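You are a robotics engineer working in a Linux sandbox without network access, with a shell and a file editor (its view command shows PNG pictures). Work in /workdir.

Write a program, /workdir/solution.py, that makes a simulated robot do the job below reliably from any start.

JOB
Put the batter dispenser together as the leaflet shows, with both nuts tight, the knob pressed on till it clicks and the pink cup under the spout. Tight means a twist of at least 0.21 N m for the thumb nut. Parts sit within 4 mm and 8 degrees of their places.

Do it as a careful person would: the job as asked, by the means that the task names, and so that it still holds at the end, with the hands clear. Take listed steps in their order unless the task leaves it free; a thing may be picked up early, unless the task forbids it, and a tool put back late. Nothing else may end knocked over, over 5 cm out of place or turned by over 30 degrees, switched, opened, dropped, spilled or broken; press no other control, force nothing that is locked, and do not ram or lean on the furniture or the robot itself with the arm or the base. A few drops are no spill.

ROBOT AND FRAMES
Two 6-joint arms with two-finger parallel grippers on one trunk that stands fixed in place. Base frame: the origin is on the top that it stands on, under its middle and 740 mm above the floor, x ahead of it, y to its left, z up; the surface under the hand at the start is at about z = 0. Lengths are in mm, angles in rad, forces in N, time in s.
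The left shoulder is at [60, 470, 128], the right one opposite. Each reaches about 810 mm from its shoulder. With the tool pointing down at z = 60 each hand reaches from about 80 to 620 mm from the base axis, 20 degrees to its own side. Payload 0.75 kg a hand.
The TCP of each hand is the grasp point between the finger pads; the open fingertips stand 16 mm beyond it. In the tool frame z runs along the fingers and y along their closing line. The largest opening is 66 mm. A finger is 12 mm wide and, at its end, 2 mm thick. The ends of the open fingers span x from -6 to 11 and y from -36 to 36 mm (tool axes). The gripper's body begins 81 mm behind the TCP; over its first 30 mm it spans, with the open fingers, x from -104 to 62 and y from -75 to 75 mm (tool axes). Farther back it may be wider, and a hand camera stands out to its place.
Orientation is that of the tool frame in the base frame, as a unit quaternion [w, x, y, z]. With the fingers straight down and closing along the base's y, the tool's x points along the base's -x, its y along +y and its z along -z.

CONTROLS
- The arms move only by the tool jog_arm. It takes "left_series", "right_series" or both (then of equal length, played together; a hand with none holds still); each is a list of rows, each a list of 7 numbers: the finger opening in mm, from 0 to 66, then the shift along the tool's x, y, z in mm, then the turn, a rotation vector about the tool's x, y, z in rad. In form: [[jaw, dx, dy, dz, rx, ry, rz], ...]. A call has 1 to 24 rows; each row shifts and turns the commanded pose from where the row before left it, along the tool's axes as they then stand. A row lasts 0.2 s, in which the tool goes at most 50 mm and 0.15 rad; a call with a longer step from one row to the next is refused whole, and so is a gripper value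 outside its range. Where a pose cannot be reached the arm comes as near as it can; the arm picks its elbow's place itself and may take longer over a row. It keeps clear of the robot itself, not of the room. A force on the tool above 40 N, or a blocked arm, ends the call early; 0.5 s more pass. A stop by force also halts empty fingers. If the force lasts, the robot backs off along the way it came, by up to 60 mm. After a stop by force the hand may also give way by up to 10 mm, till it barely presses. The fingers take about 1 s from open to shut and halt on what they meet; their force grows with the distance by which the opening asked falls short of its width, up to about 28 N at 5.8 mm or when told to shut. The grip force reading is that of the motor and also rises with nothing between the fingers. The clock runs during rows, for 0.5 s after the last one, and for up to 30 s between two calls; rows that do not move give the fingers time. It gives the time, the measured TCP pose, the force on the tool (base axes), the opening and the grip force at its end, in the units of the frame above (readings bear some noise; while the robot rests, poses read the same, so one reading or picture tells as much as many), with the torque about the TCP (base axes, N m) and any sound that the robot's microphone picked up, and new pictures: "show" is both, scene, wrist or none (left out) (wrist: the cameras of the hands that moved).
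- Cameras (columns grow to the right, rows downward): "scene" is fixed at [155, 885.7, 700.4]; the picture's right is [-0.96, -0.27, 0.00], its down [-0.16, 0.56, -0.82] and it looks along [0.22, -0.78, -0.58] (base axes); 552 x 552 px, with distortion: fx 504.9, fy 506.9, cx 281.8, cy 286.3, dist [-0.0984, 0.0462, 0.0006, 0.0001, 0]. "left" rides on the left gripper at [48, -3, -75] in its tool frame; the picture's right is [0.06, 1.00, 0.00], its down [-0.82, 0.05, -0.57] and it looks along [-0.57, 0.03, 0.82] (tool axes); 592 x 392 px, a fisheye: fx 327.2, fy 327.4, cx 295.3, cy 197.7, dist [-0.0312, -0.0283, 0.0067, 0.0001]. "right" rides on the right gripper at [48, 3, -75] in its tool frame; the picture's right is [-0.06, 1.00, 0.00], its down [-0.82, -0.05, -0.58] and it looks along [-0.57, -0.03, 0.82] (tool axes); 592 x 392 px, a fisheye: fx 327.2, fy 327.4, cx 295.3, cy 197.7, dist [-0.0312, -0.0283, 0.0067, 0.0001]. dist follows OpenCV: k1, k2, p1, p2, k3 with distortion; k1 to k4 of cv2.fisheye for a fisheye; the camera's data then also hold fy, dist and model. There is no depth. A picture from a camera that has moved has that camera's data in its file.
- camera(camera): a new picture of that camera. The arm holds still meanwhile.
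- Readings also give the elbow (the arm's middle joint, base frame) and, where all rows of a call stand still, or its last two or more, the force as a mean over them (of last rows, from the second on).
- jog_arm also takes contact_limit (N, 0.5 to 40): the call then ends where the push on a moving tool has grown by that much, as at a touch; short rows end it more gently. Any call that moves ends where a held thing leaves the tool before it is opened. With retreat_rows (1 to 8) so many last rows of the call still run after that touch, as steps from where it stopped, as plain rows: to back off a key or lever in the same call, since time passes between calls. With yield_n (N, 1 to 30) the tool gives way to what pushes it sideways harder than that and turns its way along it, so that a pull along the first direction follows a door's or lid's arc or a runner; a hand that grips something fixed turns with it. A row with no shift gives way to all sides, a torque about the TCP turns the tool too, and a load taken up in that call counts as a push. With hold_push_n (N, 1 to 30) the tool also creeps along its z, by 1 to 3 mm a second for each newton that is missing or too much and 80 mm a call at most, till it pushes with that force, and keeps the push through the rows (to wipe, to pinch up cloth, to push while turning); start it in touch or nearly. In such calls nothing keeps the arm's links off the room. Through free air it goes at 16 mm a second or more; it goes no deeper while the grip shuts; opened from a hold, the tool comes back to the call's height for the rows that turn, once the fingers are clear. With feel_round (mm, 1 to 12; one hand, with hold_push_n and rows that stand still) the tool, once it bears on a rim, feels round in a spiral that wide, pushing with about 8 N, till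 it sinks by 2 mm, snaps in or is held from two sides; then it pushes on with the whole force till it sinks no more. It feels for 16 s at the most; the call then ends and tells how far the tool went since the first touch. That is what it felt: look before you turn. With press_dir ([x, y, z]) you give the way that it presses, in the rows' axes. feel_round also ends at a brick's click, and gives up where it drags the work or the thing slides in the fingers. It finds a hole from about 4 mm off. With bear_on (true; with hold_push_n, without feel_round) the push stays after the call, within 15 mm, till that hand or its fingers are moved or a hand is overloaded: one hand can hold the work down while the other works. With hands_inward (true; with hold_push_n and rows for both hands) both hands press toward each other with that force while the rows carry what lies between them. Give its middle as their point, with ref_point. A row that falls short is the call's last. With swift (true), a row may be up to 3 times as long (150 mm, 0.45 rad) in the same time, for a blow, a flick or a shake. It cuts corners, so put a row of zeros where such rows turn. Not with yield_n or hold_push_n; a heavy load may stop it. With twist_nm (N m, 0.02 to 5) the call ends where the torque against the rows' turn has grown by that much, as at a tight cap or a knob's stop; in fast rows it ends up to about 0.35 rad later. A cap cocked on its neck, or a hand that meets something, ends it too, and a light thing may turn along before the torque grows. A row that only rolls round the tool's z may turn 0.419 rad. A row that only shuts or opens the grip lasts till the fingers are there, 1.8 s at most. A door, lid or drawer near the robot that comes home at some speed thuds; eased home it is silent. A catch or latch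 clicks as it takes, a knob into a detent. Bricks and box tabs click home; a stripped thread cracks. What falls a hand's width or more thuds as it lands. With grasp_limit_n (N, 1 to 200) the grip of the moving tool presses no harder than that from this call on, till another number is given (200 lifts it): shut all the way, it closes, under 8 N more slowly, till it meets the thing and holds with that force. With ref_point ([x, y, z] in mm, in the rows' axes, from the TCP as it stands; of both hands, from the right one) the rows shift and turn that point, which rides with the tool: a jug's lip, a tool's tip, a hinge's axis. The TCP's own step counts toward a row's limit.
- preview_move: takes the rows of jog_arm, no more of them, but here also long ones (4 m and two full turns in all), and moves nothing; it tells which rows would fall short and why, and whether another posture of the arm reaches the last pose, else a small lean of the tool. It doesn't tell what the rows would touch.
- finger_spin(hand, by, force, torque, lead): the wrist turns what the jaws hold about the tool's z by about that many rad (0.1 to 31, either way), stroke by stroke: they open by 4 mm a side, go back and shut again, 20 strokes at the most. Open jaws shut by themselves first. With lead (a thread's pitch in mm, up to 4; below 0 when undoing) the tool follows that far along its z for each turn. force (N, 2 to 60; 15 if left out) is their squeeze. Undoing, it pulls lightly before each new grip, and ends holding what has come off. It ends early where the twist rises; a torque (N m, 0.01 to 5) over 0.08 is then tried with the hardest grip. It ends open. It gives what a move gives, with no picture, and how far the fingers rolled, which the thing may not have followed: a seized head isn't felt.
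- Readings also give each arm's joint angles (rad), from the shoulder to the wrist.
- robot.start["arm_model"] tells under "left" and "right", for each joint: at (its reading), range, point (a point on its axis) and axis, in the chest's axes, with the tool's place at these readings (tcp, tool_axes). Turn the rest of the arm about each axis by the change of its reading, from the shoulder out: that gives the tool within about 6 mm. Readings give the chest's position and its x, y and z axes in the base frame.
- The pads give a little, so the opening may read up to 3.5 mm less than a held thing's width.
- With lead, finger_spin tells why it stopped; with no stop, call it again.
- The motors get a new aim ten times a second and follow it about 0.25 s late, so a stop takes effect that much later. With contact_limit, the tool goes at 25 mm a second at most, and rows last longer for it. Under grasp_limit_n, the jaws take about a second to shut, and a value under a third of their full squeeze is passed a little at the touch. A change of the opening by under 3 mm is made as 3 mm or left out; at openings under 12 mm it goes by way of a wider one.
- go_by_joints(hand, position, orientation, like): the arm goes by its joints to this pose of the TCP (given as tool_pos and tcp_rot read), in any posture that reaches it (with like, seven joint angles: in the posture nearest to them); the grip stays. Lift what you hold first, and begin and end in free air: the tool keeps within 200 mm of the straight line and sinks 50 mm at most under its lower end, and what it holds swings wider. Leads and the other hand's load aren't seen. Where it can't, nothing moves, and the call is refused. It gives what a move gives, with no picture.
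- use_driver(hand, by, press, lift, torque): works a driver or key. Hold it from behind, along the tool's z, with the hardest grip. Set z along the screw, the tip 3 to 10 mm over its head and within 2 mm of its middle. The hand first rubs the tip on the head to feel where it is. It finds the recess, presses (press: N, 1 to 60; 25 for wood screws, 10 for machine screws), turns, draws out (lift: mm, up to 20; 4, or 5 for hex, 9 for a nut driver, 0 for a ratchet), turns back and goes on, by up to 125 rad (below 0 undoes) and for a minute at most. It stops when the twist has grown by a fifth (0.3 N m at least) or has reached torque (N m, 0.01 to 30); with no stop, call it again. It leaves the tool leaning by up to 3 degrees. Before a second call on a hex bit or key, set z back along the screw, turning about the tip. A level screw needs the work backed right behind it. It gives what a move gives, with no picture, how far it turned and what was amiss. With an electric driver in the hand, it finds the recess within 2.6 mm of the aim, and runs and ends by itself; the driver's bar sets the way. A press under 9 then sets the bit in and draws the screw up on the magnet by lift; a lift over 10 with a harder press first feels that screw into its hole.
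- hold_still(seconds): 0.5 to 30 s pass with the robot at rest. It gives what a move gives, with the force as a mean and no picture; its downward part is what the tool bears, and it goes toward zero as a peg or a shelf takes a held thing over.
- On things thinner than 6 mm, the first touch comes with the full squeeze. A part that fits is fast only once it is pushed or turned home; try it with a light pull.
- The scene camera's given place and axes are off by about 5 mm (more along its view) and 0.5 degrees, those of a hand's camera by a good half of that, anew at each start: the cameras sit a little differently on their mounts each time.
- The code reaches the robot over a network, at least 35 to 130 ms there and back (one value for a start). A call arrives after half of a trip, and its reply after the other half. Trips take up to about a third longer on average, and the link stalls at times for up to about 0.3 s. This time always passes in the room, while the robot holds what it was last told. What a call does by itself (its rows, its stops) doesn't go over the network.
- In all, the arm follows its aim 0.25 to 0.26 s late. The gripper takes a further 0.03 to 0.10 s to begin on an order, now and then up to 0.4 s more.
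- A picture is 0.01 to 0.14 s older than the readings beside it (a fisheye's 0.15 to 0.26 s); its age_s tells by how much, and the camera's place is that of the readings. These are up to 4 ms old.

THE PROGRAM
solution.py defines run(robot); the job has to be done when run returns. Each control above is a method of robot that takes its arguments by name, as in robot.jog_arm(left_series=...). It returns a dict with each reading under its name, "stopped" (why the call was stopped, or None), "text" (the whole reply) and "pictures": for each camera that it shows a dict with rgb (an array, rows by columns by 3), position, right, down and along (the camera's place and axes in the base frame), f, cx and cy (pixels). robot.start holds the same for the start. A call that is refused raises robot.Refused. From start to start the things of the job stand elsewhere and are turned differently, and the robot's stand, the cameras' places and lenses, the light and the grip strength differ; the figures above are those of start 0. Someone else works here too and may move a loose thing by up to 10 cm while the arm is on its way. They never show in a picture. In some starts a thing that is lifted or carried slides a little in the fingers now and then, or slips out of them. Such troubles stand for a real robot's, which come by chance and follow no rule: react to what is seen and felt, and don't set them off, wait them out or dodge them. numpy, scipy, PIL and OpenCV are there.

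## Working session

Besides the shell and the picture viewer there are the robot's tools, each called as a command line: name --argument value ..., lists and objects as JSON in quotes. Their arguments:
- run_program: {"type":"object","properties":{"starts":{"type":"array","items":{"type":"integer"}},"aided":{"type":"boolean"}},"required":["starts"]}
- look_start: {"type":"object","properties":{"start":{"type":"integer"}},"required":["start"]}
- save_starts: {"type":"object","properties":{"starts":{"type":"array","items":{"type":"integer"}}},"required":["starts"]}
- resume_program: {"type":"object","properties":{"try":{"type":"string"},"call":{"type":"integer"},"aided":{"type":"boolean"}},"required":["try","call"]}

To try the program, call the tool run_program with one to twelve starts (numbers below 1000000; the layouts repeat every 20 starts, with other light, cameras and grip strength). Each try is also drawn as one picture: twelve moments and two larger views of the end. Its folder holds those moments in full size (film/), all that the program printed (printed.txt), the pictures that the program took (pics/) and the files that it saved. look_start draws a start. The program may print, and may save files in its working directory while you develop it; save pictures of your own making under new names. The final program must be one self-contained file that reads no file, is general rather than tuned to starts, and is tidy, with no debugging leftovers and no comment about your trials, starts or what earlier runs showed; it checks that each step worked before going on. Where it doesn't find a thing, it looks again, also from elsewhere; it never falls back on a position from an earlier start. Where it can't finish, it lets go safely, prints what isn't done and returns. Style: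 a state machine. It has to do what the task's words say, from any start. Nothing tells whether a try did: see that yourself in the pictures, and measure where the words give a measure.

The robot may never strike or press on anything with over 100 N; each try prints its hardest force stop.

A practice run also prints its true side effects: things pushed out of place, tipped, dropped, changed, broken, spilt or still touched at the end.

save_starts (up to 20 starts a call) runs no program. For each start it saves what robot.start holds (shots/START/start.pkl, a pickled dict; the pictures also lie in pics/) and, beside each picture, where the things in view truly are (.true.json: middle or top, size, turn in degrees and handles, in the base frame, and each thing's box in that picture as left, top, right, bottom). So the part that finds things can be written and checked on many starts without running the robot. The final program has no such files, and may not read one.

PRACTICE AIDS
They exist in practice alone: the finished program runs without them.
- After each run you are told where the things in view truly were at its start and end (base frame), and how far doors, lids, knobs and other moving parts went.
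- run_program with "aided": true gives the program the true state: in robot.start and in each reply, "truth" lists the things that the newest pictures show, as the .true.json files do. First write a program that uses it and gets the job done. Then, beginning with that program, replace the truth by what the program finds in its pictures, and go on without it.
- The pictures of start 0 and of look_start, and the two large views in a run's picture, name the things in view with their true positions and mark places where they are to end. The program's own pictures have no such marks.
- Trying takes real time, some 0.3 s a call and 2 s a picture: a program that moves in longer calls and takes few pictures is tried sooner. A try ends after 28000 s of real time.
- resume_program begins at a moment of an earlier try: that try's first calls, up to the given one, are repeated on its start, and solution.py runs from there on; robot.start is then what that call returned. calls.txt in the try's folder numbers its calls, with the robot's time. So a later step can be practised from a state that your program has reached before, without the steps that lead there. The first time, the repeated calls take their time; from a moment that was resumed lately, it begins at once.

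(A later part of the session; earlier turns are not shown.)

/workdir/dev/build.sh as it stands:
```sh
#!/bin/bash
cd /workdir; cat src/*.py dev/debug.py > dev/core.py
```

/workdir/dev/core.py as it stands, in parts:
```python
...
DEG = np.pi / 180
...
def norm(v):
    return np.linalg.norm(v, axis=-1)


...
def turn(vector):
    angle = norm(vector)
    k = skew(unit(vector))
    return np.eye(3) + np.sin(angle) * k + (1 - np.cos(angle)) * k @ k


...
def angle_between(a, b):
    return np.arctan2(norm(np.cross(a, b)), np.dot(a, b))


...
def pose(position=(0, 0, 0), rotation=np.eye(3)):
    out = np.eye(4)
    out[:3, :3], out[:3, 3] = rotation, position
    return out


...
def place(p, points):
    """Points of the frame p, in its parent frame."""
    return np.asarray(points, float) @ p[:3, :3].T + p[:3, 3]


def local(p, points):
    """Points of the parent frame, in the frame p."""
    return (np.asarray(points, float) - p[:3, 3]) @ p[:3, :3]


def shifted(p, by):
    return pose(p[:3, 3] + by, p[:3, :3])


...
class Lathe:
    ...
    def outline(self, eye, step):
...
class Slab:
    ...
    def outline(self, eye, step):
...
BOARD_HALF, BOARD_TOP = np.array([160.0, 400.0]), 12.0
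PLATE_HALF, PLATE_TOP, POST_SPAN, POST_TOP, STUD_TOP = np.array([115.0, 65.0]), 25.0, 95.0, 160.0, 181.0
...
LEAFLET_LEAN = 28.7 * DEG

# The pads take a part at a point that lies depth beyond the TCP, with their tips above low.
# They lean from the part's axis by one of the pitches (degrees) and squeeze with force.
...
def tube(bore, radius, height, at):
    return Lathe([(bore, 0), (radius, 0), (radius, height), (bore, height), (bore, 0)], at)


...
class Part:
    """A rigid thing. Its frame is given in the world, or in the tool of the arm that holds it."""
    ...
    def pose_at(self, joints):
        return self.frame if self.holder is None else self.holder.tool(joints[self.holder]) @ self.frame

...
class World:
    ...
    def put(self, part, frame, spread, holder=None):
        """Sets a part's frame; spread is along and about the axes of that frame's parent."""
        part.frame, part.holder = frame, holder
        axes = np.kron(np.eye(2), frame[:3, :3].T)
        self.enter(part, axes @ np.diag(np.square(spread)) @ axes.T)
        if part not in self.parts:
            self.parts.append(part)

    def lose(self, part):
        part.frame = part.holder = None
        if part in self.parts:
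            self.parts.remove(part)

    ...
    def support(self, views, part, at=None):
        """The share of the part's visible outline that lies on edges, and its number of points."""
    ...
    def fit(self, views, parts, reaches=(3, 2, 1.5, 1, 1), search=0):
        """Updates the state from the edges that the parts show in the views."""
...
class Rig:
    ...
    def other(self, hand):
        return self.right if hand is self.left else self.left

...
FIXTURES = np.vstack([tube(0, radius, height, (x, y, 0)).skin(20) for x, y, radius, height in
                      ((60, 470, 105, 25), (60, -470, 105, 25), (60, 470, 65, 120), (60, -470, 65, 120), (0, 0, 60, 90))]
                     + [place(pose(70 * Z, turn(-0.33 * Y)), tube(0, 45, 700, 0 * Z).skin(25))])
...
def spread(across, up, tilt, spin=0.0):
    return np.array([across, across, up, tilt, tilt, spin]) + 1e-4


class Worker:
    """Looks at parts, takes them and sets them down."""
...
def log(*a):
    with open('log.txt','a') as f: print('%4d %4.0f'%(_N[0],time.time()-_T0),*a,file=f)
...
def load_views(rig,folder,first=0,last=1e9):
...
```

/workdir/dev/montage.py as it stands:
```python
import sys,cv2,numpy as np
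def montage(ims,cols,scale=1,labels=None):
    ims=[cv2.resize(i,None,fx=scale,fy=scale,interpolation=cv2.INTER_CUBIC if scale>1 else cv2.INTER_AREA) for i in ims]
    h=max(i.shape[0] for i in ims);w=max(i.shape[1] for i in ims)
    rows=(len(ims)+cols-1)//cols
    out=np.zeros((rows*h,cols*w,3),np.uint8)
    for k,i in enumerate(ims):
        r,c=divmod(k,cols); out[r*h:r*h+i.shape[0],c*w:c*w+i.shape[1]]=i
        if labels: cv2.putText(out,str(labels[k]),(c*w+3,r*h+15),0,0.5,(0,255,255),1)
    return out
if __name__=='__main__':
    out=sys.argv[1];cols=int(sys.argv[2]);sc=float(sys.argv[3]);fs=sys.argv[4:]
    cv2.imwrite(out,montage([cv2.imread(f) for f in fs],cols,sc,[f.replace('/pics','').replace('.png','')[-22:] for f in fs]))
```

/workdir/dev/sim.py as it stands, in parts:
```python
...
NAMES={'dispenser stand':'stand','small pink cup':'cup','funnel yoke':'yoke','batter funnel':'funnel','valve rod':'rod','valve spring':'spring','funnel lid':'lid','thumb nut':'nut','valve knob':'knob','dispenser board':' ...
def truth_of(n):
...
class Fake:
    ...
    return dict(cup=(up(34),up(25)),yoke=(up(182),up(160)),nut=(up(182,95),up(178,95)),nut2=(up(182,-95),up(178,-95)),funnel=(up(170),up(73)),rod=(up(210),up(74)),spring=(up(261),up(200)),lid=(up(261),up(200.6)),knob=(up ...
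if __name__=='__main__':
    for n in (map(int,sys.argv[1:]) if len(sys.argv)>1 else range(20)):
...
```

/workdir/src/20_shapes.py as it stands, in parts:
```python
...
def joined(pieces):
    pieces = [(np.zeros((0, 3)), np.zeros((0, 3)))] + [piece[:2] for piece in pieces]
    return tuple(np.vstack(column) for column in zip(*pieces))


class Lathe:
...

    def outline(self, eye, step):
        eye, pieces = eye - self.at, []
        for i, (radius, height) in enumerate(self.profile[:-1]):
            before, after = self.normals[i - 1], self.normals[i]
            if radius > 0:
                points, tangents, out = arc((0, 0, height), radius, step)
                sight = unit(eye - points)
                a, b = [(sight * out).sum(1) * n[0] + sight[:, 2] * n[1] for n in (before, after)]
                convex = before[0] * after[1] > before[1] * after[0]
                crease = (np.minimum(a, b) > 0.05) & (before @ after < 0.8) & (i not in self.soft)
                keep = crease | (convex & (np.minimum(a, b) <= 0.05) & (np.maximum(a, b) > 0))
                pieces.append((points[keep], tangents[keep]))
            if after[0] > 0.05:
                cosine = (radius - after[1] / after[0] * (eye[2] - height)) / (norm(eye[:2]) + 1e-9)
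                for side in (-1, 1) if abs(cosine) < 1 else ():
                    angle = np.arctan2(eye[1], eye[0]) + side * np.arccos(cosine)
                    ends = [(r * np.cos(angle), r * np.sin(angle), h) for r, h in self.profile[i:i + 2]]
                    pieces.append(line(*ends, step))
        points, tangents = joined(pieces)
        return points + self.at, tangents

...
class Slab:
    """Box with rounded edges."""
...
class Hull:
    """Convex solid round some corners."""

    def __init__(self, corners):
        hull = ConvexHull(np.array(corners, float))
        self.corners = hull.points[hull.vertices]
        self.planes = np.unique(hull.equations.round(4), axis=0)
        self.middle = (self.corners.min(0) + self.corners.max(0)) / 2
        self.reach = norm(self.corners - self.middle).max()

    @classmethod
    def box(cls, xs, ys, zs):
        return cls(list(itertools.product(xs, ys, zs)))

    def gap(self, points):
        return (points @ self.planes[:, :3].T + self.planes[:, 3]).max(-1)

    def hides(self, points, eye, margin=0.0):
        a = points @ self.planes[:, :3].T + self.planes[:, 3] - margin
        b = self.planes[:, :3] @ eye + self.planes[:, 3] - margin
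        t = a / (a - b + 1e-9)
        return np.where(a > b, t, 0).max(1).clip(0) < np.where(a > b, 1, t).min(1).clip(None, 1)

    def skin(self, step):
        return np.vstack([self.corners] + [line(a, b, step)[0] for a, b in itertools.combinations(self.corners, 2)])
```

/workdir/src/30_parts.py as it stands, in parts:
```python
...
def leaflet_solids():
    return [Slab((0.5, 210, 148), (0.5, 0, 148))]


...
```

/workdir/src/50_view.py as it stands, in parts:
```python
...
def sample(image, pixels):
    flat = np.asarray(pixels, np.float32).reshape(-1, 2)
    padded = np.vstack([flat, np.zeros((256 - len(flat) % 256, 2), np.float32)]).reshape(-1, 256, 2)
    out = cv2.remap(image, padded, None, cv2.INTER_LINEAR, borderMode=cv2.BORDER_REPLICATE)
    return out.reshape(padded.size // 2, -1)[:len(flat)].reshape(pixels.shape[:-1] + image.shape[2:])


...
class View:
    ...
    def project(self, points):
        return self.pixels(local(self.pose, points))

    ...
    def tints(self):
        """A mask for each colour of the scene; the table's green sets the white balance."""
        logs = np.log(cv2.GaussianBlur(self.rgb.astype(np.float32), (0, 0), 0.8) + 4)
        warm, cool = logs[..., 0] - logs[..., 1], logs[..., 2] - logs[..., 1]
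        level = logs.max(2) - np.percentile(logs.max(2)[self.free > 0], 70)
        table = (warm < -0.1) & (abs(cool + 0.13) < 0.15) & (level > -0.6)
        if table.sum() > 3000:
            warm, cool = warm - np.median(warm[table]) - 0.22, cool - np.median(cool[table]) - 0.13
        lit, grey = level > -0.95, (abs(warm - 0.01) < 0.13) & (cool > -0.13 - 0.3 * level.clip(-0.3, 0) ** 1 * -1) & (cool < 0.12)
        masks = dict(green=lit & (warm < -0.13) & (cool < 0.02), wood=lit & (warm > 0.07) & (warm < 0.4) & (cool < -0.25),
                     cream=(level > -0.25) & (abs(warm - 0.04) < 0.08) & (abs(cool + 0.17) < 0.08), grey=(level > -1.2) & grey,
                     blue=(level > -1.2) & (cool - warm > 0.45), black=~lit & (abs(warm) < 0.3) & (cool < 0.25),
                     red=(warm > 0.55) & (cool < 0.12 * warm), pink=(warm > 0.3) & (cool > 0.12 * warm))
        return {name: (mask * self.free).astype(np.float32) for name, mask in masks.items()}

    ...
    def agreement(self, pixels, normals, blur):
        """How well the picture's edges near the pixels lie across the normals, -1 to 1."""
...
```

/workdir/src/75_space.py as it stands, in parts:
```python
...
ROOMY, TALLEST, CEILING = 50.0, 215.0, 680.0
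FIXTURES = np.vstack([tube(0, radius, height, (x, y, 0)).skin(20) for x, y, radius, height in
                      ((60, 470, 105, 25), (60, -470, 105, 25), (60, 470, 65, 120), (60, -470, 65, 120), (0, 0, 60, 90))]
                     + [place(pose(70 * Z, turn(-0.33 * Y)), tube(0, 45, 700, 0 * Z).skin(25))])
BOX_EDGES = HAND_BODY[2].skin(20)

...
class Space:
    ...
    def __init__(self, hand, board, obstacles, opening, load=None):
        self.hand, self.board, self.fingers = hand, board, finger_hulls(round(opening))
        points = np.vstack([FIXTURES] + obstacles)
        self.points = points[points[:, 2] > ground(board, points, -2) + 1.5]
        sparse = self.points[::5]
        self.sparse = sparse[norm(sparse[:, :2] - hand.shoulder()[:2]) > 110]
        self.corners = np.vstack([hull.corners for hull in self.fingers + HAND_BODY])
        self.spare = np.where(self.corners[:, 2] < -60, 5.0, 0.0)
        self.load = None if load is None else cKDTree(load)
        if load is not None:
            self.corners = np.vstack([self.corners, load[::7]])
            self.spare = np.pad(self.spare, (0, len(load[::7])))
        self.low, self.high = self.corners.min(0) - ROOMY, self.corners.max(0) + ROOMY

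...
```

View /workdir/view/a.jpg

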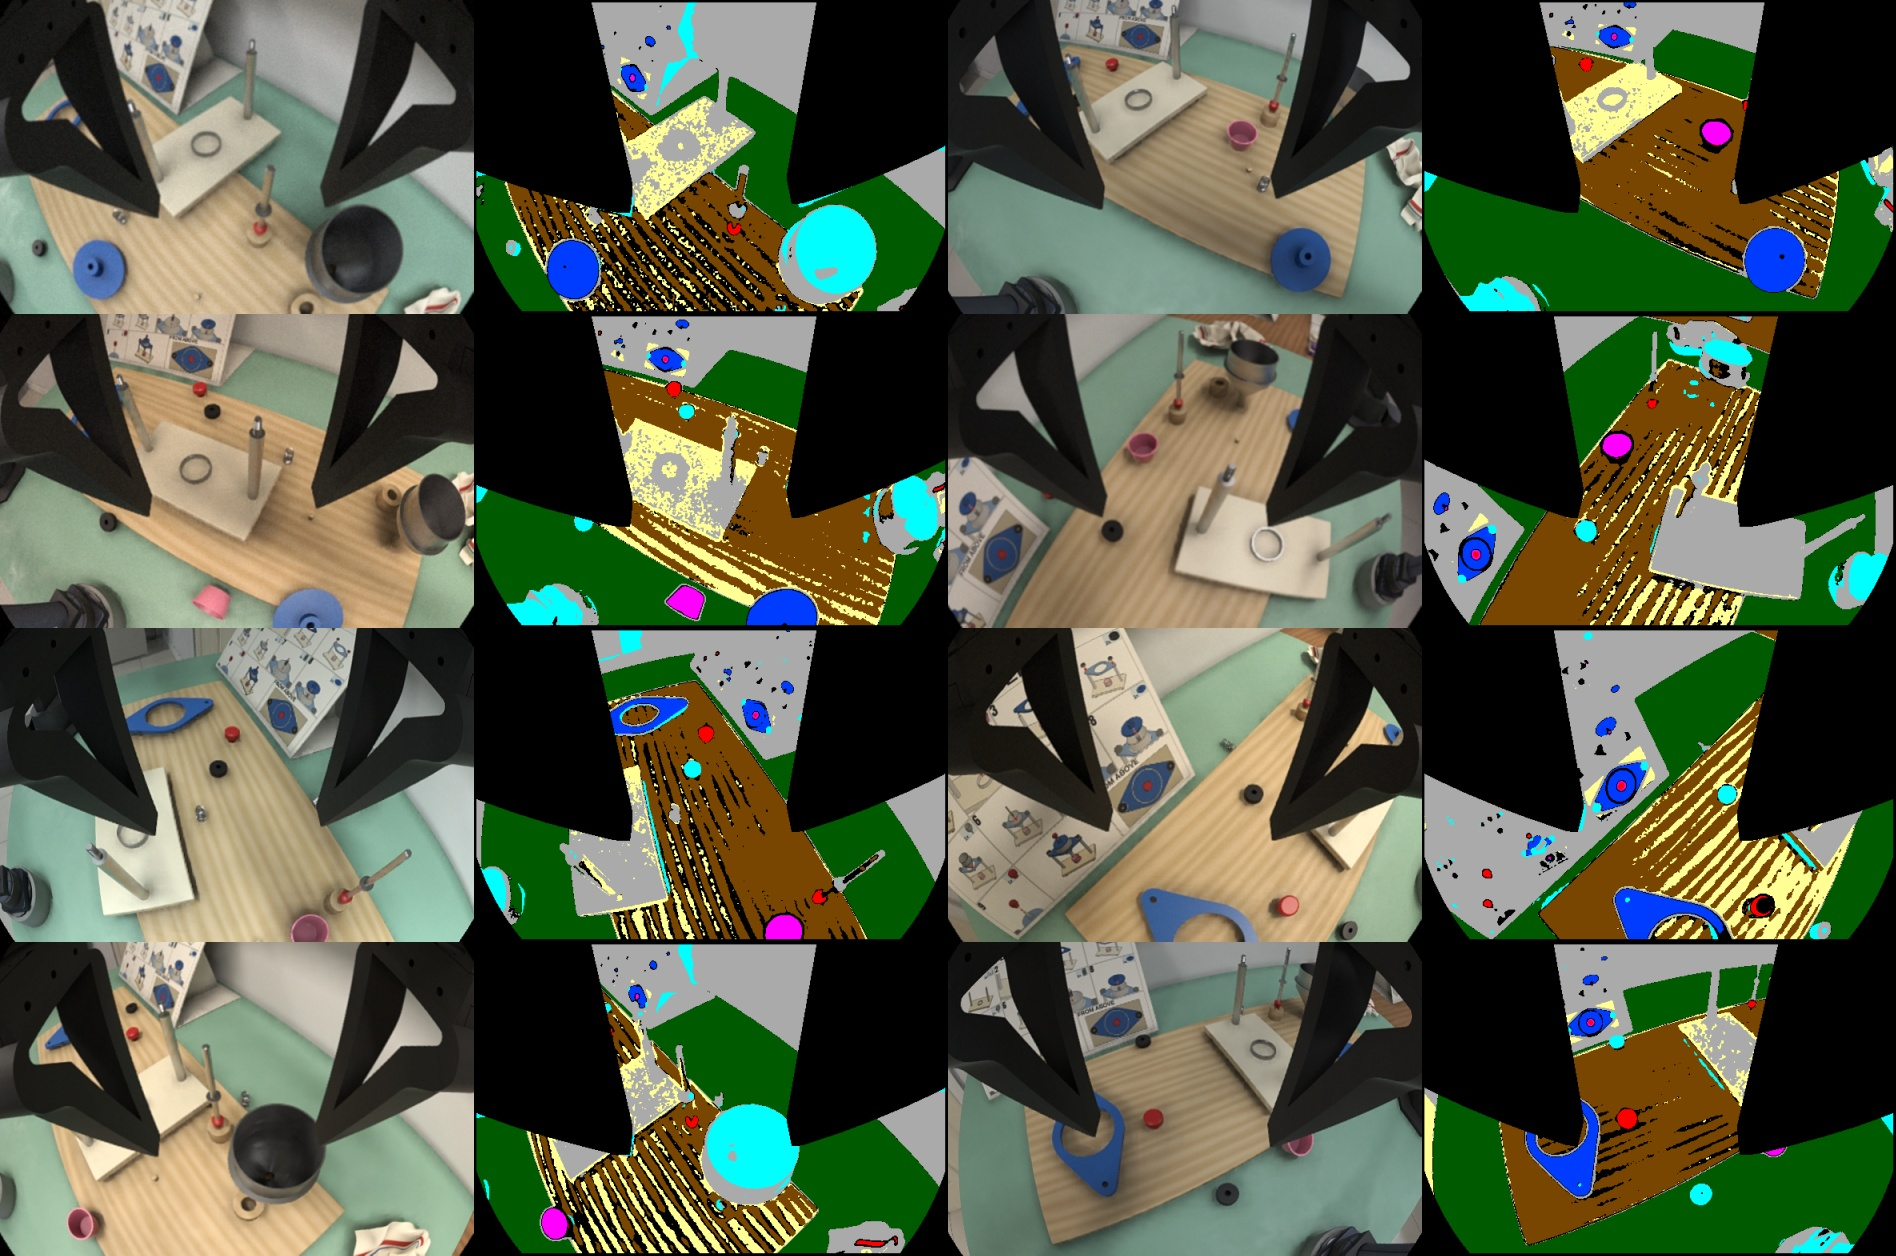

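```bash
cd /workdir; python3 - <<'E'
p='src/50_view.py';s=open(p).read()
a=s.index("        lit, grey = level");b=s.index("        return {name: (mask")
s=s[:a]+'''        lit, yellow = level > -0.85, warm - cool
        timber = lit & (yellow > 0.28) & (warm < 0.4)
        limit = 0.6 * np.median(yellow[timber]) if timber.sum() > 3000 else 0.26
        neutral = (yellow < limit) & (yellow > -0.25) & (warm > -0.11) & (warm < 0.25)
        masks = dict(green=lit & (warm < -0.13) & (cool < 0.02), wood=lit & (yellow > limit) & (warm < 0.4) & (cool < -0.12),
                     pale=neutral & (level > -0.45), steel=neutral, black=~lit & (abs(warm) < 0.3) & (abs(yellow) < 0.3),
                     blue=(level > -1.2) & (yellow < -0.35), red=(warm > 0.45) & (cool < 0.12 * warm) & (cool > -0.3 * warm),
                     pink=(warm > 0.3) & (cool > 0.1 * warm))
'''+s[b:]
open(p,'w').write(s)
p='src/30_parts.py';s=open(p).read()
s=s.replace('''# The pads take''','''COLOURS = dict(leaflet="pale", stand="pale", yoke="blue", lid="blue", funnel="steel", rod="red", knob="red", cup="pink",
               nut="black", spring="steel")

# The pads take''')
open(p,'w').write(s)
E
cat > src/78_finder.py <<'E'
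# ----------------------------------------------------------------------------- finding

def table_grid(step):
    xs, ys = np.arange(60, 760, step), np.arange(-560, 640, step)
    return np.stack(np.meshgrid(xs, ys, [0.0], indexing="ij"), -1)[:, :, 0]


def colour_share(views, colour, points, weights=None):
    """In what share of the views each point has the colour; near views count for more."""
    hits, total = np.zeros(points.shape[:-1]), np.zeros(points.shape[:-1])
    for view in views:
        pixels = view.project(points)
        weight = (250 / norm(points - view.eye).clip(250)) ** 2
        hits += weight * sample(view.tints[colour], pixels)
        total += weight * sample(view.free, pixels)
    return hits / (total + 0.15)


def attitudes(part):
    """The rotations in which a part is looked for."""
    if part.name == "leaflet":
        return [turn(Z * yaw * DEG) @ turn(Y * LEAFLET_LEAN) for yaw in range(-30, 31, 5)]
    if part.name in ("stand", "yoke"):
        return [turn(Z * yaw * DEG) for yaw in range(0, 180, 5)]
    tilts = dict(funnel=(0, 66, 75, 180), rod=(0, 84, 96), spring=(0, 90), lid=(0, 17, 150, 180)).get(part.name, (0, 22, 48, 75, 100, 135, 180))
    return [turn(Z * heading) @ turn(Y * tilt * DEG) for tilt in tilts
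            for heading in np.linspace(0, 2 * np.pi, 1 + int((14 + part.reach / 4) * np.sin(tilt * DEG)), endpoint=False)]


class Finder:
    """Finds parts by their colour, then by their outline, in several views at once."""

    def __init__(self, world, board):
        self.world, self.board, self.dice = world, board, np.random.default_rng(0)

    def find_board(self, views):
        """Finds the board as wood on green, and calibrates the arms on it."""
        grid, options = table_grid(8), []
        wood = (colour_share(views, "wood", grid) - colour_share(views, "green", grid)).astype(np.float32)
        offsets = np.stack(np.meshgrid(*[np.arange(-480, 481, 8)] * 2, [0], indexing="ij"), -1)[:, :, 0]
        for yaw in np.arange(-45, 46, 2) * DEG:
            beyond = (abs(offsets @ turn(Z * yaw))[..., :2] - BOARD_HALF).max(-1)
            merit = cv2.filter2D(wood, -1, -np.sign(beyond) * (abs(beyond) < 48), borderType=cv2.BORDER_CONSTANT)
            options.append((merit.max(), pose(grid.reshape(-1, 3)[merit.argmax()], turn(Z * yaw))))
        self.world.put(self.board, max(options, key=lambda option: option[0])[1], spread(15, 0.2, 0.0005, 0.04))
        self.world.fit(views, [self.board], (24, 16, 10, 6, 4, 3, 2, 1.5, 1))
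        return self.world.support(views, self.board)[0] > 0.5

    def floor(self, points):
        """The height of what a thing at these points would lie on."""
        height = BOARD_TOP * (abs(local(self.board.frame, points)[..., :2]) < BOARD_HALF).all(-1)
        for part in self.world.parts:
            if part.name == "stand":
                on_plate = (abs(local(part.frame, points)[..., :2]) < PLATE_HALF).all(-1)
                height = np.where(on_plate, part.frame[2, 3] + PLATE_TOP, height)
        return height

    def spots(self, views, part, count):
        """Places on the table that have the part's colour and that nothing known explains."""
        step = np.clip(part.reach / 8, 3, 8)
        grid = table_grid(step)
        heights = dict(leaflet=(50,), stand=(22,), funnel=(45, 100), rod=(8, 39)).get(part.name, (part.middle[2],))
        known = [FIXTURES] + [place(other.pose_at(views[-1].joints), other.skin) for other in self.world.parts if other is not self.board]
        tree, merit = cKDTree(np.vstack(known)), 0
        x, y, _ = local(self.board.frame, grid).transpose(2, 0, 1)
        for height in heights:
            points = grid + Z * (self.floor(grid)[..., None] + height)
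            share = colour_share(views, COLOURS[part.name], points) * (x < 330) * (y > -430)
            coloured = share > 0.1
            share[coloured] *= tree.query(points[coloured], distance_upper_bound=8)[0] > 7
            blur = min(part.reach, 100 if part.name != "rod" else 12) / 3 / step
            merit = np.maximum(merit, cv2.GaussianBlur(share, (0, 0), blur) - 0.5 * cv2.GaussianBlur(share, (0, 0), 3 * blur))
        peaks = (merit == cv2.dilate(merit, np.ones((7, 7), np.uint8))) & (merit > max(0.04, 0.3 * merit.max()))
        return grid[peaks][np.argsort(-merit[peaks])[:count]]

    def merits(self, views, part, frame, motions, blur):
        """How well the part's outline and colour match, after each of some small motions (4 x 4) of the frame."""
        edges, colours, total = 0, 0, 1e-6
        for view in views:
            points, tangents = part.outline(frame, view.eye, max(part.reach / 12, 3) / 300)
            if len(points) > 8:
                pixels, normals = view.project(points @ motions[:, :3, :3].transpose(0, 2, 1) + motions[:, None, :3, 3]), view.normals(points, tangents)[1]
                edges += view.agreement(pixels, normals, blur).sum(1)
                total += 0.7 * sample(view.free, pixels).sum(1) + 0.3 * len(points)
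        return edges / total + np.zeros(len(motions))

    def polish(self, views, part, frame, doubt):
        """Climbs to the nearest pose that matches well: (merit, frame)."""
        for blur, share in ((3, 1.0), (2, 0.6), (2, 0.4), (1, 0.25), (1, 0.15)):
            steps, middle = self.dice.normal(0, share * doubt, (120, 6)), place(frame, part.middle)
            steps[0] = 0
            motions = np.tile(np.eye(4), (len(steps), 1, 1))
            motions[:, :3, :3] = Rotation.from_rotvec(steps[:, 3:]).as_matrix()
            motions[:, :3, 3] = steps[:, :3] + middle - motions[:, :3, :3] @ middle
            merits = self.merits(views, part, frame, motions, blur)
            frame = motions[merits.argmax()] @ frame
        return merits.max(), frame

    def poses_at(self, views, part, spot):
        """The likeliest poses of a part that lies near a spot: (merit, frame) each."""
        centre = spot + Z * (self.floor(spot) + min(part.middle[2], 50))
        views = [view for view in views if sample(view.free, view.project(centre[None]))[0] > 0] or views
        views = sorted(views, key=lambda view: norm(view.eye - centre))[:5]
        reach = dict(leaflet=160, funnel=40, rod=90, stand=30, yoke=40).get(part.name, 8)
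        steps = np.linspace(-reach, reach, int(np.sqrt(reach) * 1.1) * 2 + 1)
        motions = np.array([pose((x, y, 0)) for x in steps for y in steps])
        found = []
        for rotation in attitudes(part):
            frame = pose(spot - rotation @ part.middle, rotation)
            skin = place(frame, part.skin)
            frame[2, 3] += (self.floor(skin) - skin[:, 2]).max()
            for rise in dict(yoke=(0, 12), stand=(0, -6)).get(part.name, (0,)):
                merits = self.merits(views, part, shifted(frame, rise * Z), motions, 3 if reach > 8 else 1.5)
                found.append((merits.max(), shifted(motions[merits.argmax()] @ frame, rise * Z)))
        doubt = spread(steps[1] - steps[0], 3, 0, 0) + np.r_[0, 0, 0, np.full(3, min(5 / part.reach, 0.2))]
        return [self.polish(views, part, frame, doubt) for _, frame in sorted(found, key=lambda option: -option[0])[:4]]

    def find(self, views, part):
        """Enters the part where the views show it; tells whether they do."""
        self.world.lose(part)
        found = []
        for spot in self.spots(views, part, 3):
            for merit, frame in self.poses_at(views, part, spot):
                found.append((merit, frame))
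                log("     ", part.name, spot, "%.2f" % merit, place(frame, part.middle), "tilt %.0f" % (angle_between(frame[:3, 2], Z) / DEG))
        if found:
            self.world.put(part, max(found, key=lambda option: option[0])[1], spread(3, 3, 0.1, 0.1))
        return bool(found)
E
dev/build.sh; cd dev; cat > fnd.py <<'E'
from sim import *
import core
def one(d,verbose=False):
    n=int(d.split('start')[-1]);T=truth_of(n)
    w=Worker(Fake(0));V=load_views(w.rig,d,0,30);F=Finder(w.world,w.board);t=time.time()
    ok=F.find_board(V);b=[t for t in T if 'board' in t['name']][0]
    s='%d board %s %.2f %s %.1fs'%(n,ok,w.world.support(V,w.board)[0],(w.board.frame[:3,3]-b['centre'])[:2],time.time()-t)
    for nm in 'leaflet stand yoke lid funnel rod knob cup nut nut spring'.split():
        t=time.time();p=Part(nm,getattr(core,nm+'_solids')(),12 if nm=='leaflet' else 5)
        if not F.find(V,p): s+='\n   %s NOT FOUND'%nm;continue
        c=place(p.frame,p.middle);tr=min([t for t in T if NAMES[t['name']]==nm],key=lambda t:norm(c-t['centre']))
        e=norm(c-tr['centre']);tl=angle_between(p.frame[:3,2],Z)/DEG
        if verbose or e>5 or abs(tl-tr['tilt'])>10: s+='\n   %s err %s tilt %.0f/%.0f sup %.2f %.1fs'%(nm,c-tr['centre'],tl,tr['tilt'],w.world.support(V,p)[0],time.time()-t)
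    return s
if __name__=='__main__':
    from multiprocessing import Pool
    ds=[d for d in sorted(glob.glob('../runs/01[01]_start*')) if len(sys.argv)<2 or d.split('start')[-1] in sys.argv[1:]]
    if len(ds)==1: print(one(ds[0],True))
    else:
        for s in Pool(2).imap(one,ds): print(s,flush=True)
E
rm -f log.txt; export OMP_NUM_THREADS=1 OPENBLAS_NUM_THREADS=1; python3 fnd.py 20
```

```text
20 board True 0.80 [ 2.4 -1.3] 1.3s
   leaflet err [-19.2  -3.2   1.4] tilt 29/0 sup 0.87 1.9s
   stand err [ 1.8 -0.3  4.2] tilt 0/0 sup 0.69 7.5s
   yoke err [ 3.2 -0.2 -0.5] tilt 1/0 sup 0.67 3.2s
   lid err [-0.5 -1.5 -2.4] tilt 1/0 sup 0.76 1.0s
   funnel err [147.1 238.1  37.9] tilt 77/73 sup 0.21 4.5s
   rod err [ 0.7 -1.8  2.1] tilt 0/0 sup 0.67 5.6s
   knob err [ 3.7 -1.2 -1.4] tilt 10/0 sup 0.53 1.2s
   cup err [ 2.5 -0.4 -0.7] tilt 1/0 sup 0.58 0.8s
   nut err [ 4.3 -0.9 -1.2] tilt 13/0 sup 0.58 1.6s
   nut err [ 2.5 -0.8 -4.1] tilt 40/48 sup 0.61 1.5s
   spring err [-56.4 222.7   9.2] tilt 108/0 sup 0.30 0.5s
```

```bash
cd /workdir; python3 - <<'E'
p='src/78_finder.py';s=open(p).read()
s=s.replace('''def colour_share(views, colour, points, weights=None):
    """In what share of the views each point has the colour; near views count for more."""
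    hits, total = np.zeros(points.shape[:-1]), np.zeros(points.shape[:-1])
    for view in views:
        pixels = view.project(points)
        weight = (250 / norm(points - view.eye).clip(250)) ** 2
        hits += weight * sample(view.tints[colour], pixels)
        total += weight * sample(view.free, pixels)
''','''def colour_share(masks, colour, points):
    """In what share of the views, each within its mask, a point has the colour; near views count for more."""
    hits, total = np.zeros(points.shape[:-1]), np.zeros(points.shape[:-1])
    for view, mask in masks.items():
        pixels = view.project(points)
        weight = sample(mask, pixels) * (250 / norm(points - view.eye).clip(250)) ** 2
        hits += weight * sample(view.tints[colour], pixels)
        total += weight
''')
s=s.replace('''        grid, options = table_grid(8), []
        wood = (colour_share(views, "wood", grid) - colour_share(views, "green", grid))''','''        grid, masks, options = table_grid(8), {view: view.free for view in views}, []
        wood = (colour_share(masks, "wood", grid) - colour_share(masks, "green", grid))''')
s=s.replace('''    def spots(self''','''    def unexplained(self, view, colour):
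        """The mask of a view without the known things that might have this colour."""
        mask, clouds = view.free.copy(), list(FIXTURES)
        for part in self.world.parts:
            if part is not self.board and (part.name != "stand" or colour == "steel"):
                clouds += [place(part.pose_at(view.joints), solid.skin(8)) for solid in part.solids]
        for cloud in clouds:
            cloud = cloud[local(view.pose, cloud)[:, 2] > 0]
            if len(cloud) > 2:
                cv2.fillConvexPoly(mask, cv2.convexHull(view.project(cloud).round().astype(np.int32)), 0)
        return cv2.erode(mask, np.ones((3, 3), np.uint8))

    def spots(self''')
a=s.index("        known = [FIXTURES]");b=s.index("            blur = min(")
s=s[:a]+'''        masks, merit = {view: self.unexplained(view, COLOURS[part.name]) for view in views}, 0
        x, y, _ = local(self.board.frame, grid).transpose(2, 0, 1)
        for height in heights:
            share = colour_share(masks, COLOURS[part.name], grid + Z * (self.floor(grid)[..., None] + height)) * (x < 330) * (y > -430)
'''+s[b:]
open(p,'w').write(s)
p='src/75_space.py';s=open(p).read()
a=s.index("FIXTURES =");b=s.index("BOX_EDGES")
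s=s[:a]+'''FIXTURES = [tube(0, radius, height, (x, y, 0)).skin(20) for x, y, radius, height in
            ((60, 470, 105, 25), (60, -470, 105, 25), (60, 470, 65, 120), (60, -470, 65, 120), (0, 0, 60, 90))]
FIXTURES.append(place(pose(70 * Z, turn(-0.33 * Y)), tube(0, 45, 700, 0 * Z).skin(25)))
'''+s[b:]
s=s.replace("np.vstack([FIXTURES] + obstacles)","np.vstack(FIXTURES + obstacles)")
open(p,'w').write(s)
p='dev/fnd.py';s=open(p).read()
s=s.replace("e>5 or abs(tl-tr['tilt'])>10","nm!='leaflet' and (e>7 or abs(tl-tr['tilt'])>20) or nm=='leaflet' and norm(c-tr['centre']+[21,0,0])>10")
open(p,'w').write(s)
E
dev/build.sh; cd dev; rm -f log.txt; export OMP_NUM_THREADS=1 OPENBLAS_NUM_THREADS=1; time python3 fnd.py
```

```text
20 board True 0.80 [ 2.4 -1.3] 1.3s
   spring err [146.2 254.2  -6.9] tilt 85/0 sup 0.31 0.6s
21 board True 0.76 [-0.5 -0.6] 1.3s
   spring err [346.2 630.7  -7.4] tilt 25/0 sup 0.41 0.6s
22 board True 0.75 [ 1.2 -1.1] 1.3s
   spring err [ 38.6 295.3 -11.9] tilt 72/0 sup 0.27 0.6s
23 board True 0.79 [ 0.4 -1.4] 1.3s
24 board True 0.71 [ 2.1 -3.7] 1.4s
   spring err [315.9 322.9  -6.7] tilt 79/0 sup 0.34 0.6s
25 board True 0.84 [2.2 2. ] 1.3s
   spring err [140.8 218.7  -7.6] tilt 17/0 sup 0.34 0.6s
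26 board True 0.78 [ 1.5 -0.2] 1.3s
27 board True 0.74 [-2.8  2.6] 1.3s
   knob err [ 1.4  2.7 -6.5] tilt 36/180 sup 0.66 1.3s
28 board True 0.76 [ 6.  -3.3] 1.2s
   stand err [ 7.8 -6.9  5.6] tilt 4/4 sup 0.47 6.1s
   yoke err [ 7.7 -2.4  1.7] tilt 1/0 sup 0.73 2.8s
   funnel err [ 3.7 -6.5  0.2] tilt 1/0 sup 0.53 3.3s
   knob err [ 8.4 -3.1 -1.1] tilt 14/0 sup 0.54 0.9s
   nut err [ 8.  -2.8 -1.2] tilt 4/0 sup 0.73 1.8s
   spring err [369.4 335.4  -2.9] tilt 112/0 sup 0.44 0.6s
29 board True 0.79 [1.4 0.3] 1.2s
30 board True 0.79 [7.9 3.5] 1.3s
   stand err [6.4 2.9 2.6] tilt 1/0 sup 0.59 5.9s
   lid err [11.4  2.6  0.7] tilt 1/0 sup 0.72 0.6s
   funnel err [9.3 3.9 1. ] tilt 65/66 sup 0.64 3.4s
   rod err [8.2 4.1 1.9] tilt 1/0 sup 0.67 6.4s
   knob err [ 8.4  4.3 -2.2] tilt 14/0 sup 0.58 1.5s
   cup err [ 9.9  4.3 -0.9] tilt 1/0 sup 0.62 1.0s
   nut err [ 8.6  4.5 -1.5] tilt 12/0 sup 0.66 1.8s
   spring err [7.1 3.9 0.9] tilt 3/0 sup 0.75 0.6s
31 board True 0.76 [ 0.5 -0.2] 1.3s
   spring err [ 20.3 107.2  16.6] tilt 4/90 sup 0.25 0.6s
33 board True 0.76 [3.2 0.5] 1.3s
   stand err [4.4 0.2 5.9] tilt 3/4 sup 0.74 6.2s
36 board True 0.78 [-0.1 -1.2] 1.3s
37 board True 0.77 [ 4.9 -4.1] 1.2s
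   knob err [ 5.9 -3.8 -1.8] tilt 11/0 sup 0.59 1.4s
   nut err [ 7.3 -4.8 -1.1] tilt 9/0 sup 0.74 1.4s
   spring err [ 6.1 -3.6 -1.9] tilt 22/0 sup 0.54 0.6s
real	3m43.861s
user	6m59.036s
sys	0m1.289s
```

```bash
cd /workdir; python3 - <<'E'
p='src/20_shapes.py';s=open(p).read()
s=s.replace('''    def gap(self, points):
        return (points @ self.planes''','''    def outline(self, eye, step):
        return joined([])

    def gap(self, points):
        return (points @ self.planes''')
s=s.replace('"""Convex solid round some corners."""','"""Convex solid round some corners; it hides and obstructs, but its outline is not looked for."""')
open(p,'w').write(s)
p='src/30_parts.py';s=open(p).read()
s=s.replace('''    return [Slab((0.5, 210, 148), (0.5, 0, 148))]''','''    prop = Hull([(x, y, z) for x, z in ((2, 2), (2, 294), (165, 90)) for y in (-208, 208)])
    return [Slab((0.5, 210, 148), (0.5, 0, 148)), prop]''')
open(p,'w').write(s)
p='src/78_finder.py';s=open(p).read()
s=s.replace('''        return grid[peaks][np.argsort(-merit[peaks])[:count]]''','''        return sorted(zip(merit[peaks], grid[peaks]), key=lambda peak: -peak[0])[:count]''')
s=s.replace('''        for spot in self.spots(views, part, 3):
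            for merit, frame in self.poses_at(views, part, spot):
                found.append((merit, frame))
                log("     ", part.name, spot, "%.2f" % merit,''','''        for tint, spot in self.spots(views, part, 3):
            for merit, frame in sorted(self.poses_at(views, part, spot), key=lambda option: -option[0])[:1]:
                found.append((merit * tint, frame))
                log("     ", part.name, spot, "tint %.2f %.2f" % (tint, merit),''')
open(p,'w').write(s)
E
dev/build.sh; cd dev; export OMP_NUM_THREADS=1 OPENBLAS_NUM_THREADS=1; for n in 20 28 31; do rm -f log.txt; python3 fnd.py $n | grep -E "spring|leaflet"; cut -c10- log.txt; done
```

```text
   leaflet err [ 52.3  -2.2 -37.8] tilt 28/0 sup 0.79 1.8s
   spring err [-166.2  754.    -4.8] tilt 15/0 sup 0.12 0.5s
       leaflet [316.   0.   0.] tint 0.67 0.24 [407.6 -31.7 110.5] tilt 31
       leaflet [620. 440.   0.] tint 0.58 0.55 [698.3 337.8  95.2] tilt 28
       leaflet [612. 312.   0.] tint 0.54 0.53 [695.6 339.4  99.9] tilt 27
       stand [316.   0.   0.] tint 0.67 0.59 [323.8   3.7 107.2] tilt 0
       yoke [ 260. -336.    0.] tint 0.54 0.28 [ 263.8 -331.7   21.7] tilt 2
       yoke [420. 312.   0.] tint 0.37 0.63 [354.1 313.1  24.9] tilt 2
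       yoke [292. 320.   0.] tint 0.36 0.69 [353.6 312.7  27.1] tilt 1
       lid [ 261.5 -328.9    0. ] tint 0.71 0.71 [ 263.5 -331.4   25.1] tilt 1
       funnel [ 148. -200.    0.] tint 0.54 0.34 [ 160.5 -199.5   36.6] tilt 74
       funnel [292. 576.   0.] tint 0.49 0.08 [322.7 572.2  59.4] tilt 3
       funnel [284. 632.   0.] tint 0.48 0.13 [331.7 677.7  70.1] tilt 178
       rod [428. 216.   0.] tint 0.62 0.13 [533.6 228.2  18.4] tilt 84
       rod [ 468. -160.    0.] tint 0.60 0.38 [ 467.3 -158.8  106.7] tilt 1
       rod [460. -64.   0.] tint 0.32 0.33 [ 466.8 -158.3  106.6] tilt 1
       knob [426. 217.   0.] tint 0.68 0.68 [428.3 218.6  23.3] tilt 13
       knob [468. -50.   0.] tint 0.29 0.38 [467.7 -58.3  37.5] tilt 19
       cup [480.1 -64.5   0. ] tint 0.62 0.64 [473.8 -59.7  26.1] tilt 2
       nut [444.  85.   0.] tint 0.71 0.70 [443.6  84.3  20.4] tilt 10
       nut [195. 154.   0.] tint 0.68 0.59 [198.4 154.1  10.7] tilt 40
       nut [ 159. -158.    0.] tint 0.44 0.36 [ 162.6 -161.2   11.4] tilt 32
       nut [195. 154.   0.] tint 0.68 0.57 [198.3 154.    9.3] tilt 35
       nut [ 159. -158.    0.] tint 0.44 0.30 [ 163.2 -159.1   10. ] tilt 42
       nut [ 111. -161.    0.] tint 0.38 0.25 [ 122.1 -151.4    8.2] tilt 44
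       spring [204. 631.   0.] tint 0.43 0.08 [211.9 621.6  -4.7] tilt 75
       spring [258. 631.   0.] tint 0.43 0.09 [264.8 636.   21.2] tilt 15
       spring [354. 631.   0.] tint 0.42 0.09 [352.  638.7  20.2] tilt 6
   leaflet err [ 57.1  -5.3 -36.3] tilt 28/0 sup 0.61 1.8s
   spring err [ 3.5  3.  -5.4] tilt 103/0 sup 0.49 0.4s
       leaflet [628. 432.   0.] tint 0.58 0.55 [701.1 336.7  96.7] tilt 28
       leaflet [524.   8.   0.] tint 0.56 0.31 [676.8 -89.2  99.4] tilt 29
       leaflet [452.   0.   0.] tint 0.56 0.19 [ 531.6 -157.5  101.6] tilt 31
       stand [452.   0.   0.] tint 0.65 0.37 [500.4   5.8 105.1] tilt 1
       stand [548.  16.   0.] tint 0.64 0.42 [502.8   4.1 102.6] tilt 4
       stand [324. 632.   0.] tint 0.31 0.13 [344.2 672.   98.2] tilt 6
       yoke [ 236. -296.    0.] tint 0.51 0.30 [ 238.3 -299.    21.9] tilt 11
       yoke [428. 312.   0.] tint 0.37 0.47 [359.6 311.6  26.7] tilt 1
       yoke [300. 312.   0.] tint 0.36 0.70 [358.7 310.6  29.7] tilt 1
       lid [ 237.8 -293.3    0. ] tint 0.68 0.65 [ 237.8 -295.6   23.9] tilt 1
       funnel [ 460. -320.    0.] tint 0.62 0.69 [ 451.7 -320.5   80.2] tilt 1
       funnel [ 668. -200.    0.] tint 0.51 0.10 [ 666.8 -211.1   24.3] tilt 57
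       funnel [292. 576.   0.] tint 0.50 0.15 [331.3 590.6  69. ] tilt 15
       rod [372. 120.   0.] tint 0.65 0.19 [471.1  75.2  26.7] tilt 92
       rod [ 468. -160.    0.] tint 0.53 0.39 [ 470.8 -161.6  106.4] tilt 0
       rod [276. -32.   0.] tint 0.25 0.12 [368.5 -32.3  32.1] tilt 91
       knob [369. 118.   0.] tint 0.74 0.75 [369.4 117.9  23.9] tilt 14
       cup [261.1 -28.5   0. ] tint 0.66 0.72 [263.7 -26.9  26.1] tilt 1
       nut [420. 214.   0.] tint 0.61 0.70 [419.  214.2  19.8] tilt 4
       nut [225. 142.   0.] tint 0.54 0.66 [226.6 146.   19. ] tilt 3
       nut [168. 502.   0.] tint 0.37 0.27 [161.2 491.5  14.8] tilt 27
       nut [225. 142.   0.] tint 0.54 0.66 [226.5 146.1  19.3] tilt 2
       nut [168. 502.   0.] tint 0.37 0.30 [173.3 487.7   6.9] tilt 105
       nut [546.  79.   0.] tint 0.28 0.21 [542.8  90.4  30.6] tilt 78
       spring [ 204. -203.    0.] tint 0.44 0.22 [ 201.5 -197.     8.6] tilt 103
       spring [195. 628.   0.] tint 0.41 0.18 [186.3 637.4   6. ] tilt 75
       spring [363. 625.   0.] tint 0.41 0.10 [360.3 630.2  25.1] tilt 23
   leaflet err [ 45.3   3.  -32.2] tilt 28/0 sup 0.62 1.7s
   spring err [-391.8  611.6    8.7] tilt 89/90 sup 0.80 0.3s
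       leaflet [284.   8.   0.] tint 0.64 0.15 [345.1 155.2 104.7] tilt 27
       leaflet [596. 432.   0.] tint 0.58 0.54 [688.3 328.  100.8] tilt 28
       leaflet [620. 304.   0.] tint 0.54 0.49 [687.2 326.1 101.2] tilt 25
       stand [284.   8.   0.] tint 0.66 0.53 [283.  -18.9 106.6] tilt 1
       yoke [ 220. -328.    0.] tint 0.49 0.27 [ 215.4 -324.    25.3] tilt 3
       yoke [420. 320.   0.] tint 0.37 0.49 [349.3 313.6  22.6] tilt 1
       yoke [292. 312.   0.] tint 0.36 0.67 [349.9 314.4  27.2] tilt 2
       lid [ 225.9 -328.9    0. ] tint 0.65 0.57 [ 215.9 -323.6   24.4] tilt 0
       funnel [ 428. -312.    0.] tint 0.62 0.67 [ 418.3 -311.4   81.4] tilt 0
       funnel [276. 584.   0.] tint 0.53 0.11 [313.8 572.7  62.2] tilt 2
       funnel [ 660. -248.    0.] tint 0.52 0.09 [ 665.8 -314.3   31.5] tilt 72
       rod [ 468. -160.    0.] tint 0.58 0.41 [ 467.1 -157.9  107.7] tilt 1
       rod [292. 216.   0.] tint 0.53 0.15 [302.9 260.6  26.3] tilt 98
       knob [303. 208.   0.] tint 0.59 0.74 [299.5 208.2  24.2] tilt 6
       cup [ 210.8 -190.1    0. ] tint 0.61 0.65 [ 209.8 -192.6   25.8] tilt 1
       nut [444.  94.   0.] tint 0.69 0.71 [444.   93.1  19.2] tilt 7
       nut [183. 190.   0.] tint 0.52 0.65 [177.6 180.8   5.9] tilt 3
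       nut [537. 409.   0.] tint 0.28 0.40 [535.2 403.    6.7] tilt 51
       nut [183. 190.   0.] tint 0.52 0.64 [177.  180.7   4.9] tilt 7
       nut [537. 409.   0.] tint 0.28 0.38 [533.9 403.    8.6] tilt 48
       spring [372. 634.   0.] tint 0.42 0.18 [354.8 636.   23.2] tilt 23
       spring [249. 628.   0.] tint 0.42 0.10 [240.9 621.1   0.4] tilt 120
       spring [162. 625.   0.] tint 0.41 0.22 [149.2 636.6  15.7] tilt 89
```

```bash
cd /workdir; python3 - <<'E'
p='src/78_finder.py';s=open(p).read()
s=s.replace("* (x < 330) * (y > -430)","* (x < 330) * (abs(y) < 430)")
s=s.replace("np.arange(60, 760, step), np.arange(-560, 640, step)","np.arange(60, 760, step), np.arange(-560, 560, step)")
open(p,'w').write(s)
p='dev/fnd.py';s=open(p).read()
s=s.replace("+[21,0,0])>10","-[50,0,-36])>14")
open(p,'w').write(s)
E
dev/build.sh; cd dev; ls ../runs/006_start14/*.pkl | xargs -n1 basename | tr '\n' ' '; cat off.py; python3 - <<'E'
from sim import *
from montage import montage
ims=[]
for n in (20,28,31,36):
    w=Worker(Fake(0));V=load_views(w.rig,glob.glob('../runs/01[01]_start%d'%n)[0]);F=Finder(w.world,w.board);F.find_board(V)
    T=truth_of(n);c=np.array([t for t in T if 'spring' in t['name']][0]['centre'])
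    V=sorted([v for v in V if sample(v.free,v.project(c[None]))[0]>0],key=lambda v:norm(v.eye-c))[:4]
    for v in V:
        x,y=v.project(c).astype(int);pad=lambda a:cv2.copyMakeBorder(a,30,30,30,30,0)[y:y+60,x:x+60][::-1,::-1]
        ims+=[pad(v.rgb[...,::-1].copy()).copy(),np.dstack([pad((v.tints[k]*255).astype(np.uint8)) for k in('steel','green','wood')])]
    ims+=[ims[-1]*0]*(8-2*len(V))
cv2.imwrite('../view/a.jpg',montage(ims,8,3))
E
```

```text
cup0.pkl cup1.pkl f0.pkl f20.pkl f35.pkl f50.pkl f66.pkl f8.pkl fun0.pkl fun1.pkl fun2.pkl g0.pkl g1.pkl g2.pkl g3.pkl g4.pkl g5.pkl g6.pkl g7.pkl knob0.pkl knob1.pkl lc0.pkl lc1.pkl lc2.pkl lc4.pkl lc6.pkl lid0.pkl lid1.pkl nut0.pkl nut1.pkl nut2.pkl rc0.pkl rc1.pkl rc2.pkl rc3.pkl rc4.pkl rc5.pkl rc6.pkl rod0.pkl rod1.pkl rod2.pkl rod3.pkl spr0.pkl spr1.pkl yoke0.pkl yoke1.pkl yoke2.pkl """offline helpers"""
import sys,pickle,glob,time
sys.path.insert(0,'/workdir/dev')
from core import *
from montage import montage
from scipy.spatial import cKDTree
np.set_printoptions(precision=2,suppress=True,linewidth=200)
J6=[0,1,3,4,5,6]
def loadview(f,arms):
    r=pickle.load(open(f,'rb'));h=r['hand'];l=r['last'];pic=r['pictures'][h]
    J={arms[k]:np.array(l[k+'_joint angles'])[J6] for k in arms};O={arms[k]:l[k+'_opening'] for k in arms}
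    T=camera_pose(pic)@inverse(arms[h].nominal_mount);J[arms[h]]=arms[h].read_posture(J[arms[h]],T[:3,3],T[:3,:3],(0.05,0.0001))
    v=View(pic,arms[h],J,O);v.name=f;v.r=r;return v
def canvas(v,s,g=0.7): return cv2.resize((255*(v.rgb[...,::-1]/255.)**g).astype(np.uint8),None,fx=s,fy=s,interpolation=cv2.INTER_CUBIC)
def dots(im,uv,s,col,r=None):
    for u in (uv+.5)*s-.5:
        if abs(u).max()<9000: cv2.circle(im,tuple(int(x) for x in np.round(u*16)),int(r or 8+3*s),col,-1,cv2.LINE_AA,4)
def crop(v,im,s,c,w,h=None):
    h=h or w;c=np.array(c)*s;x,y=int(c[0]-w/2),int(c[1]-h/2);p=cv2.copyMakeBorder(im,h,h,w,w,0);x=int(np.clip(x,-w,im.shape[1]));y=int(np.clip(y,-h,im.shape[0]));o=p[y+h:y+2*h,x+w:x+2*w]
    return o[::-1,::-1].copy() if v.fisheye else o.copy()
```

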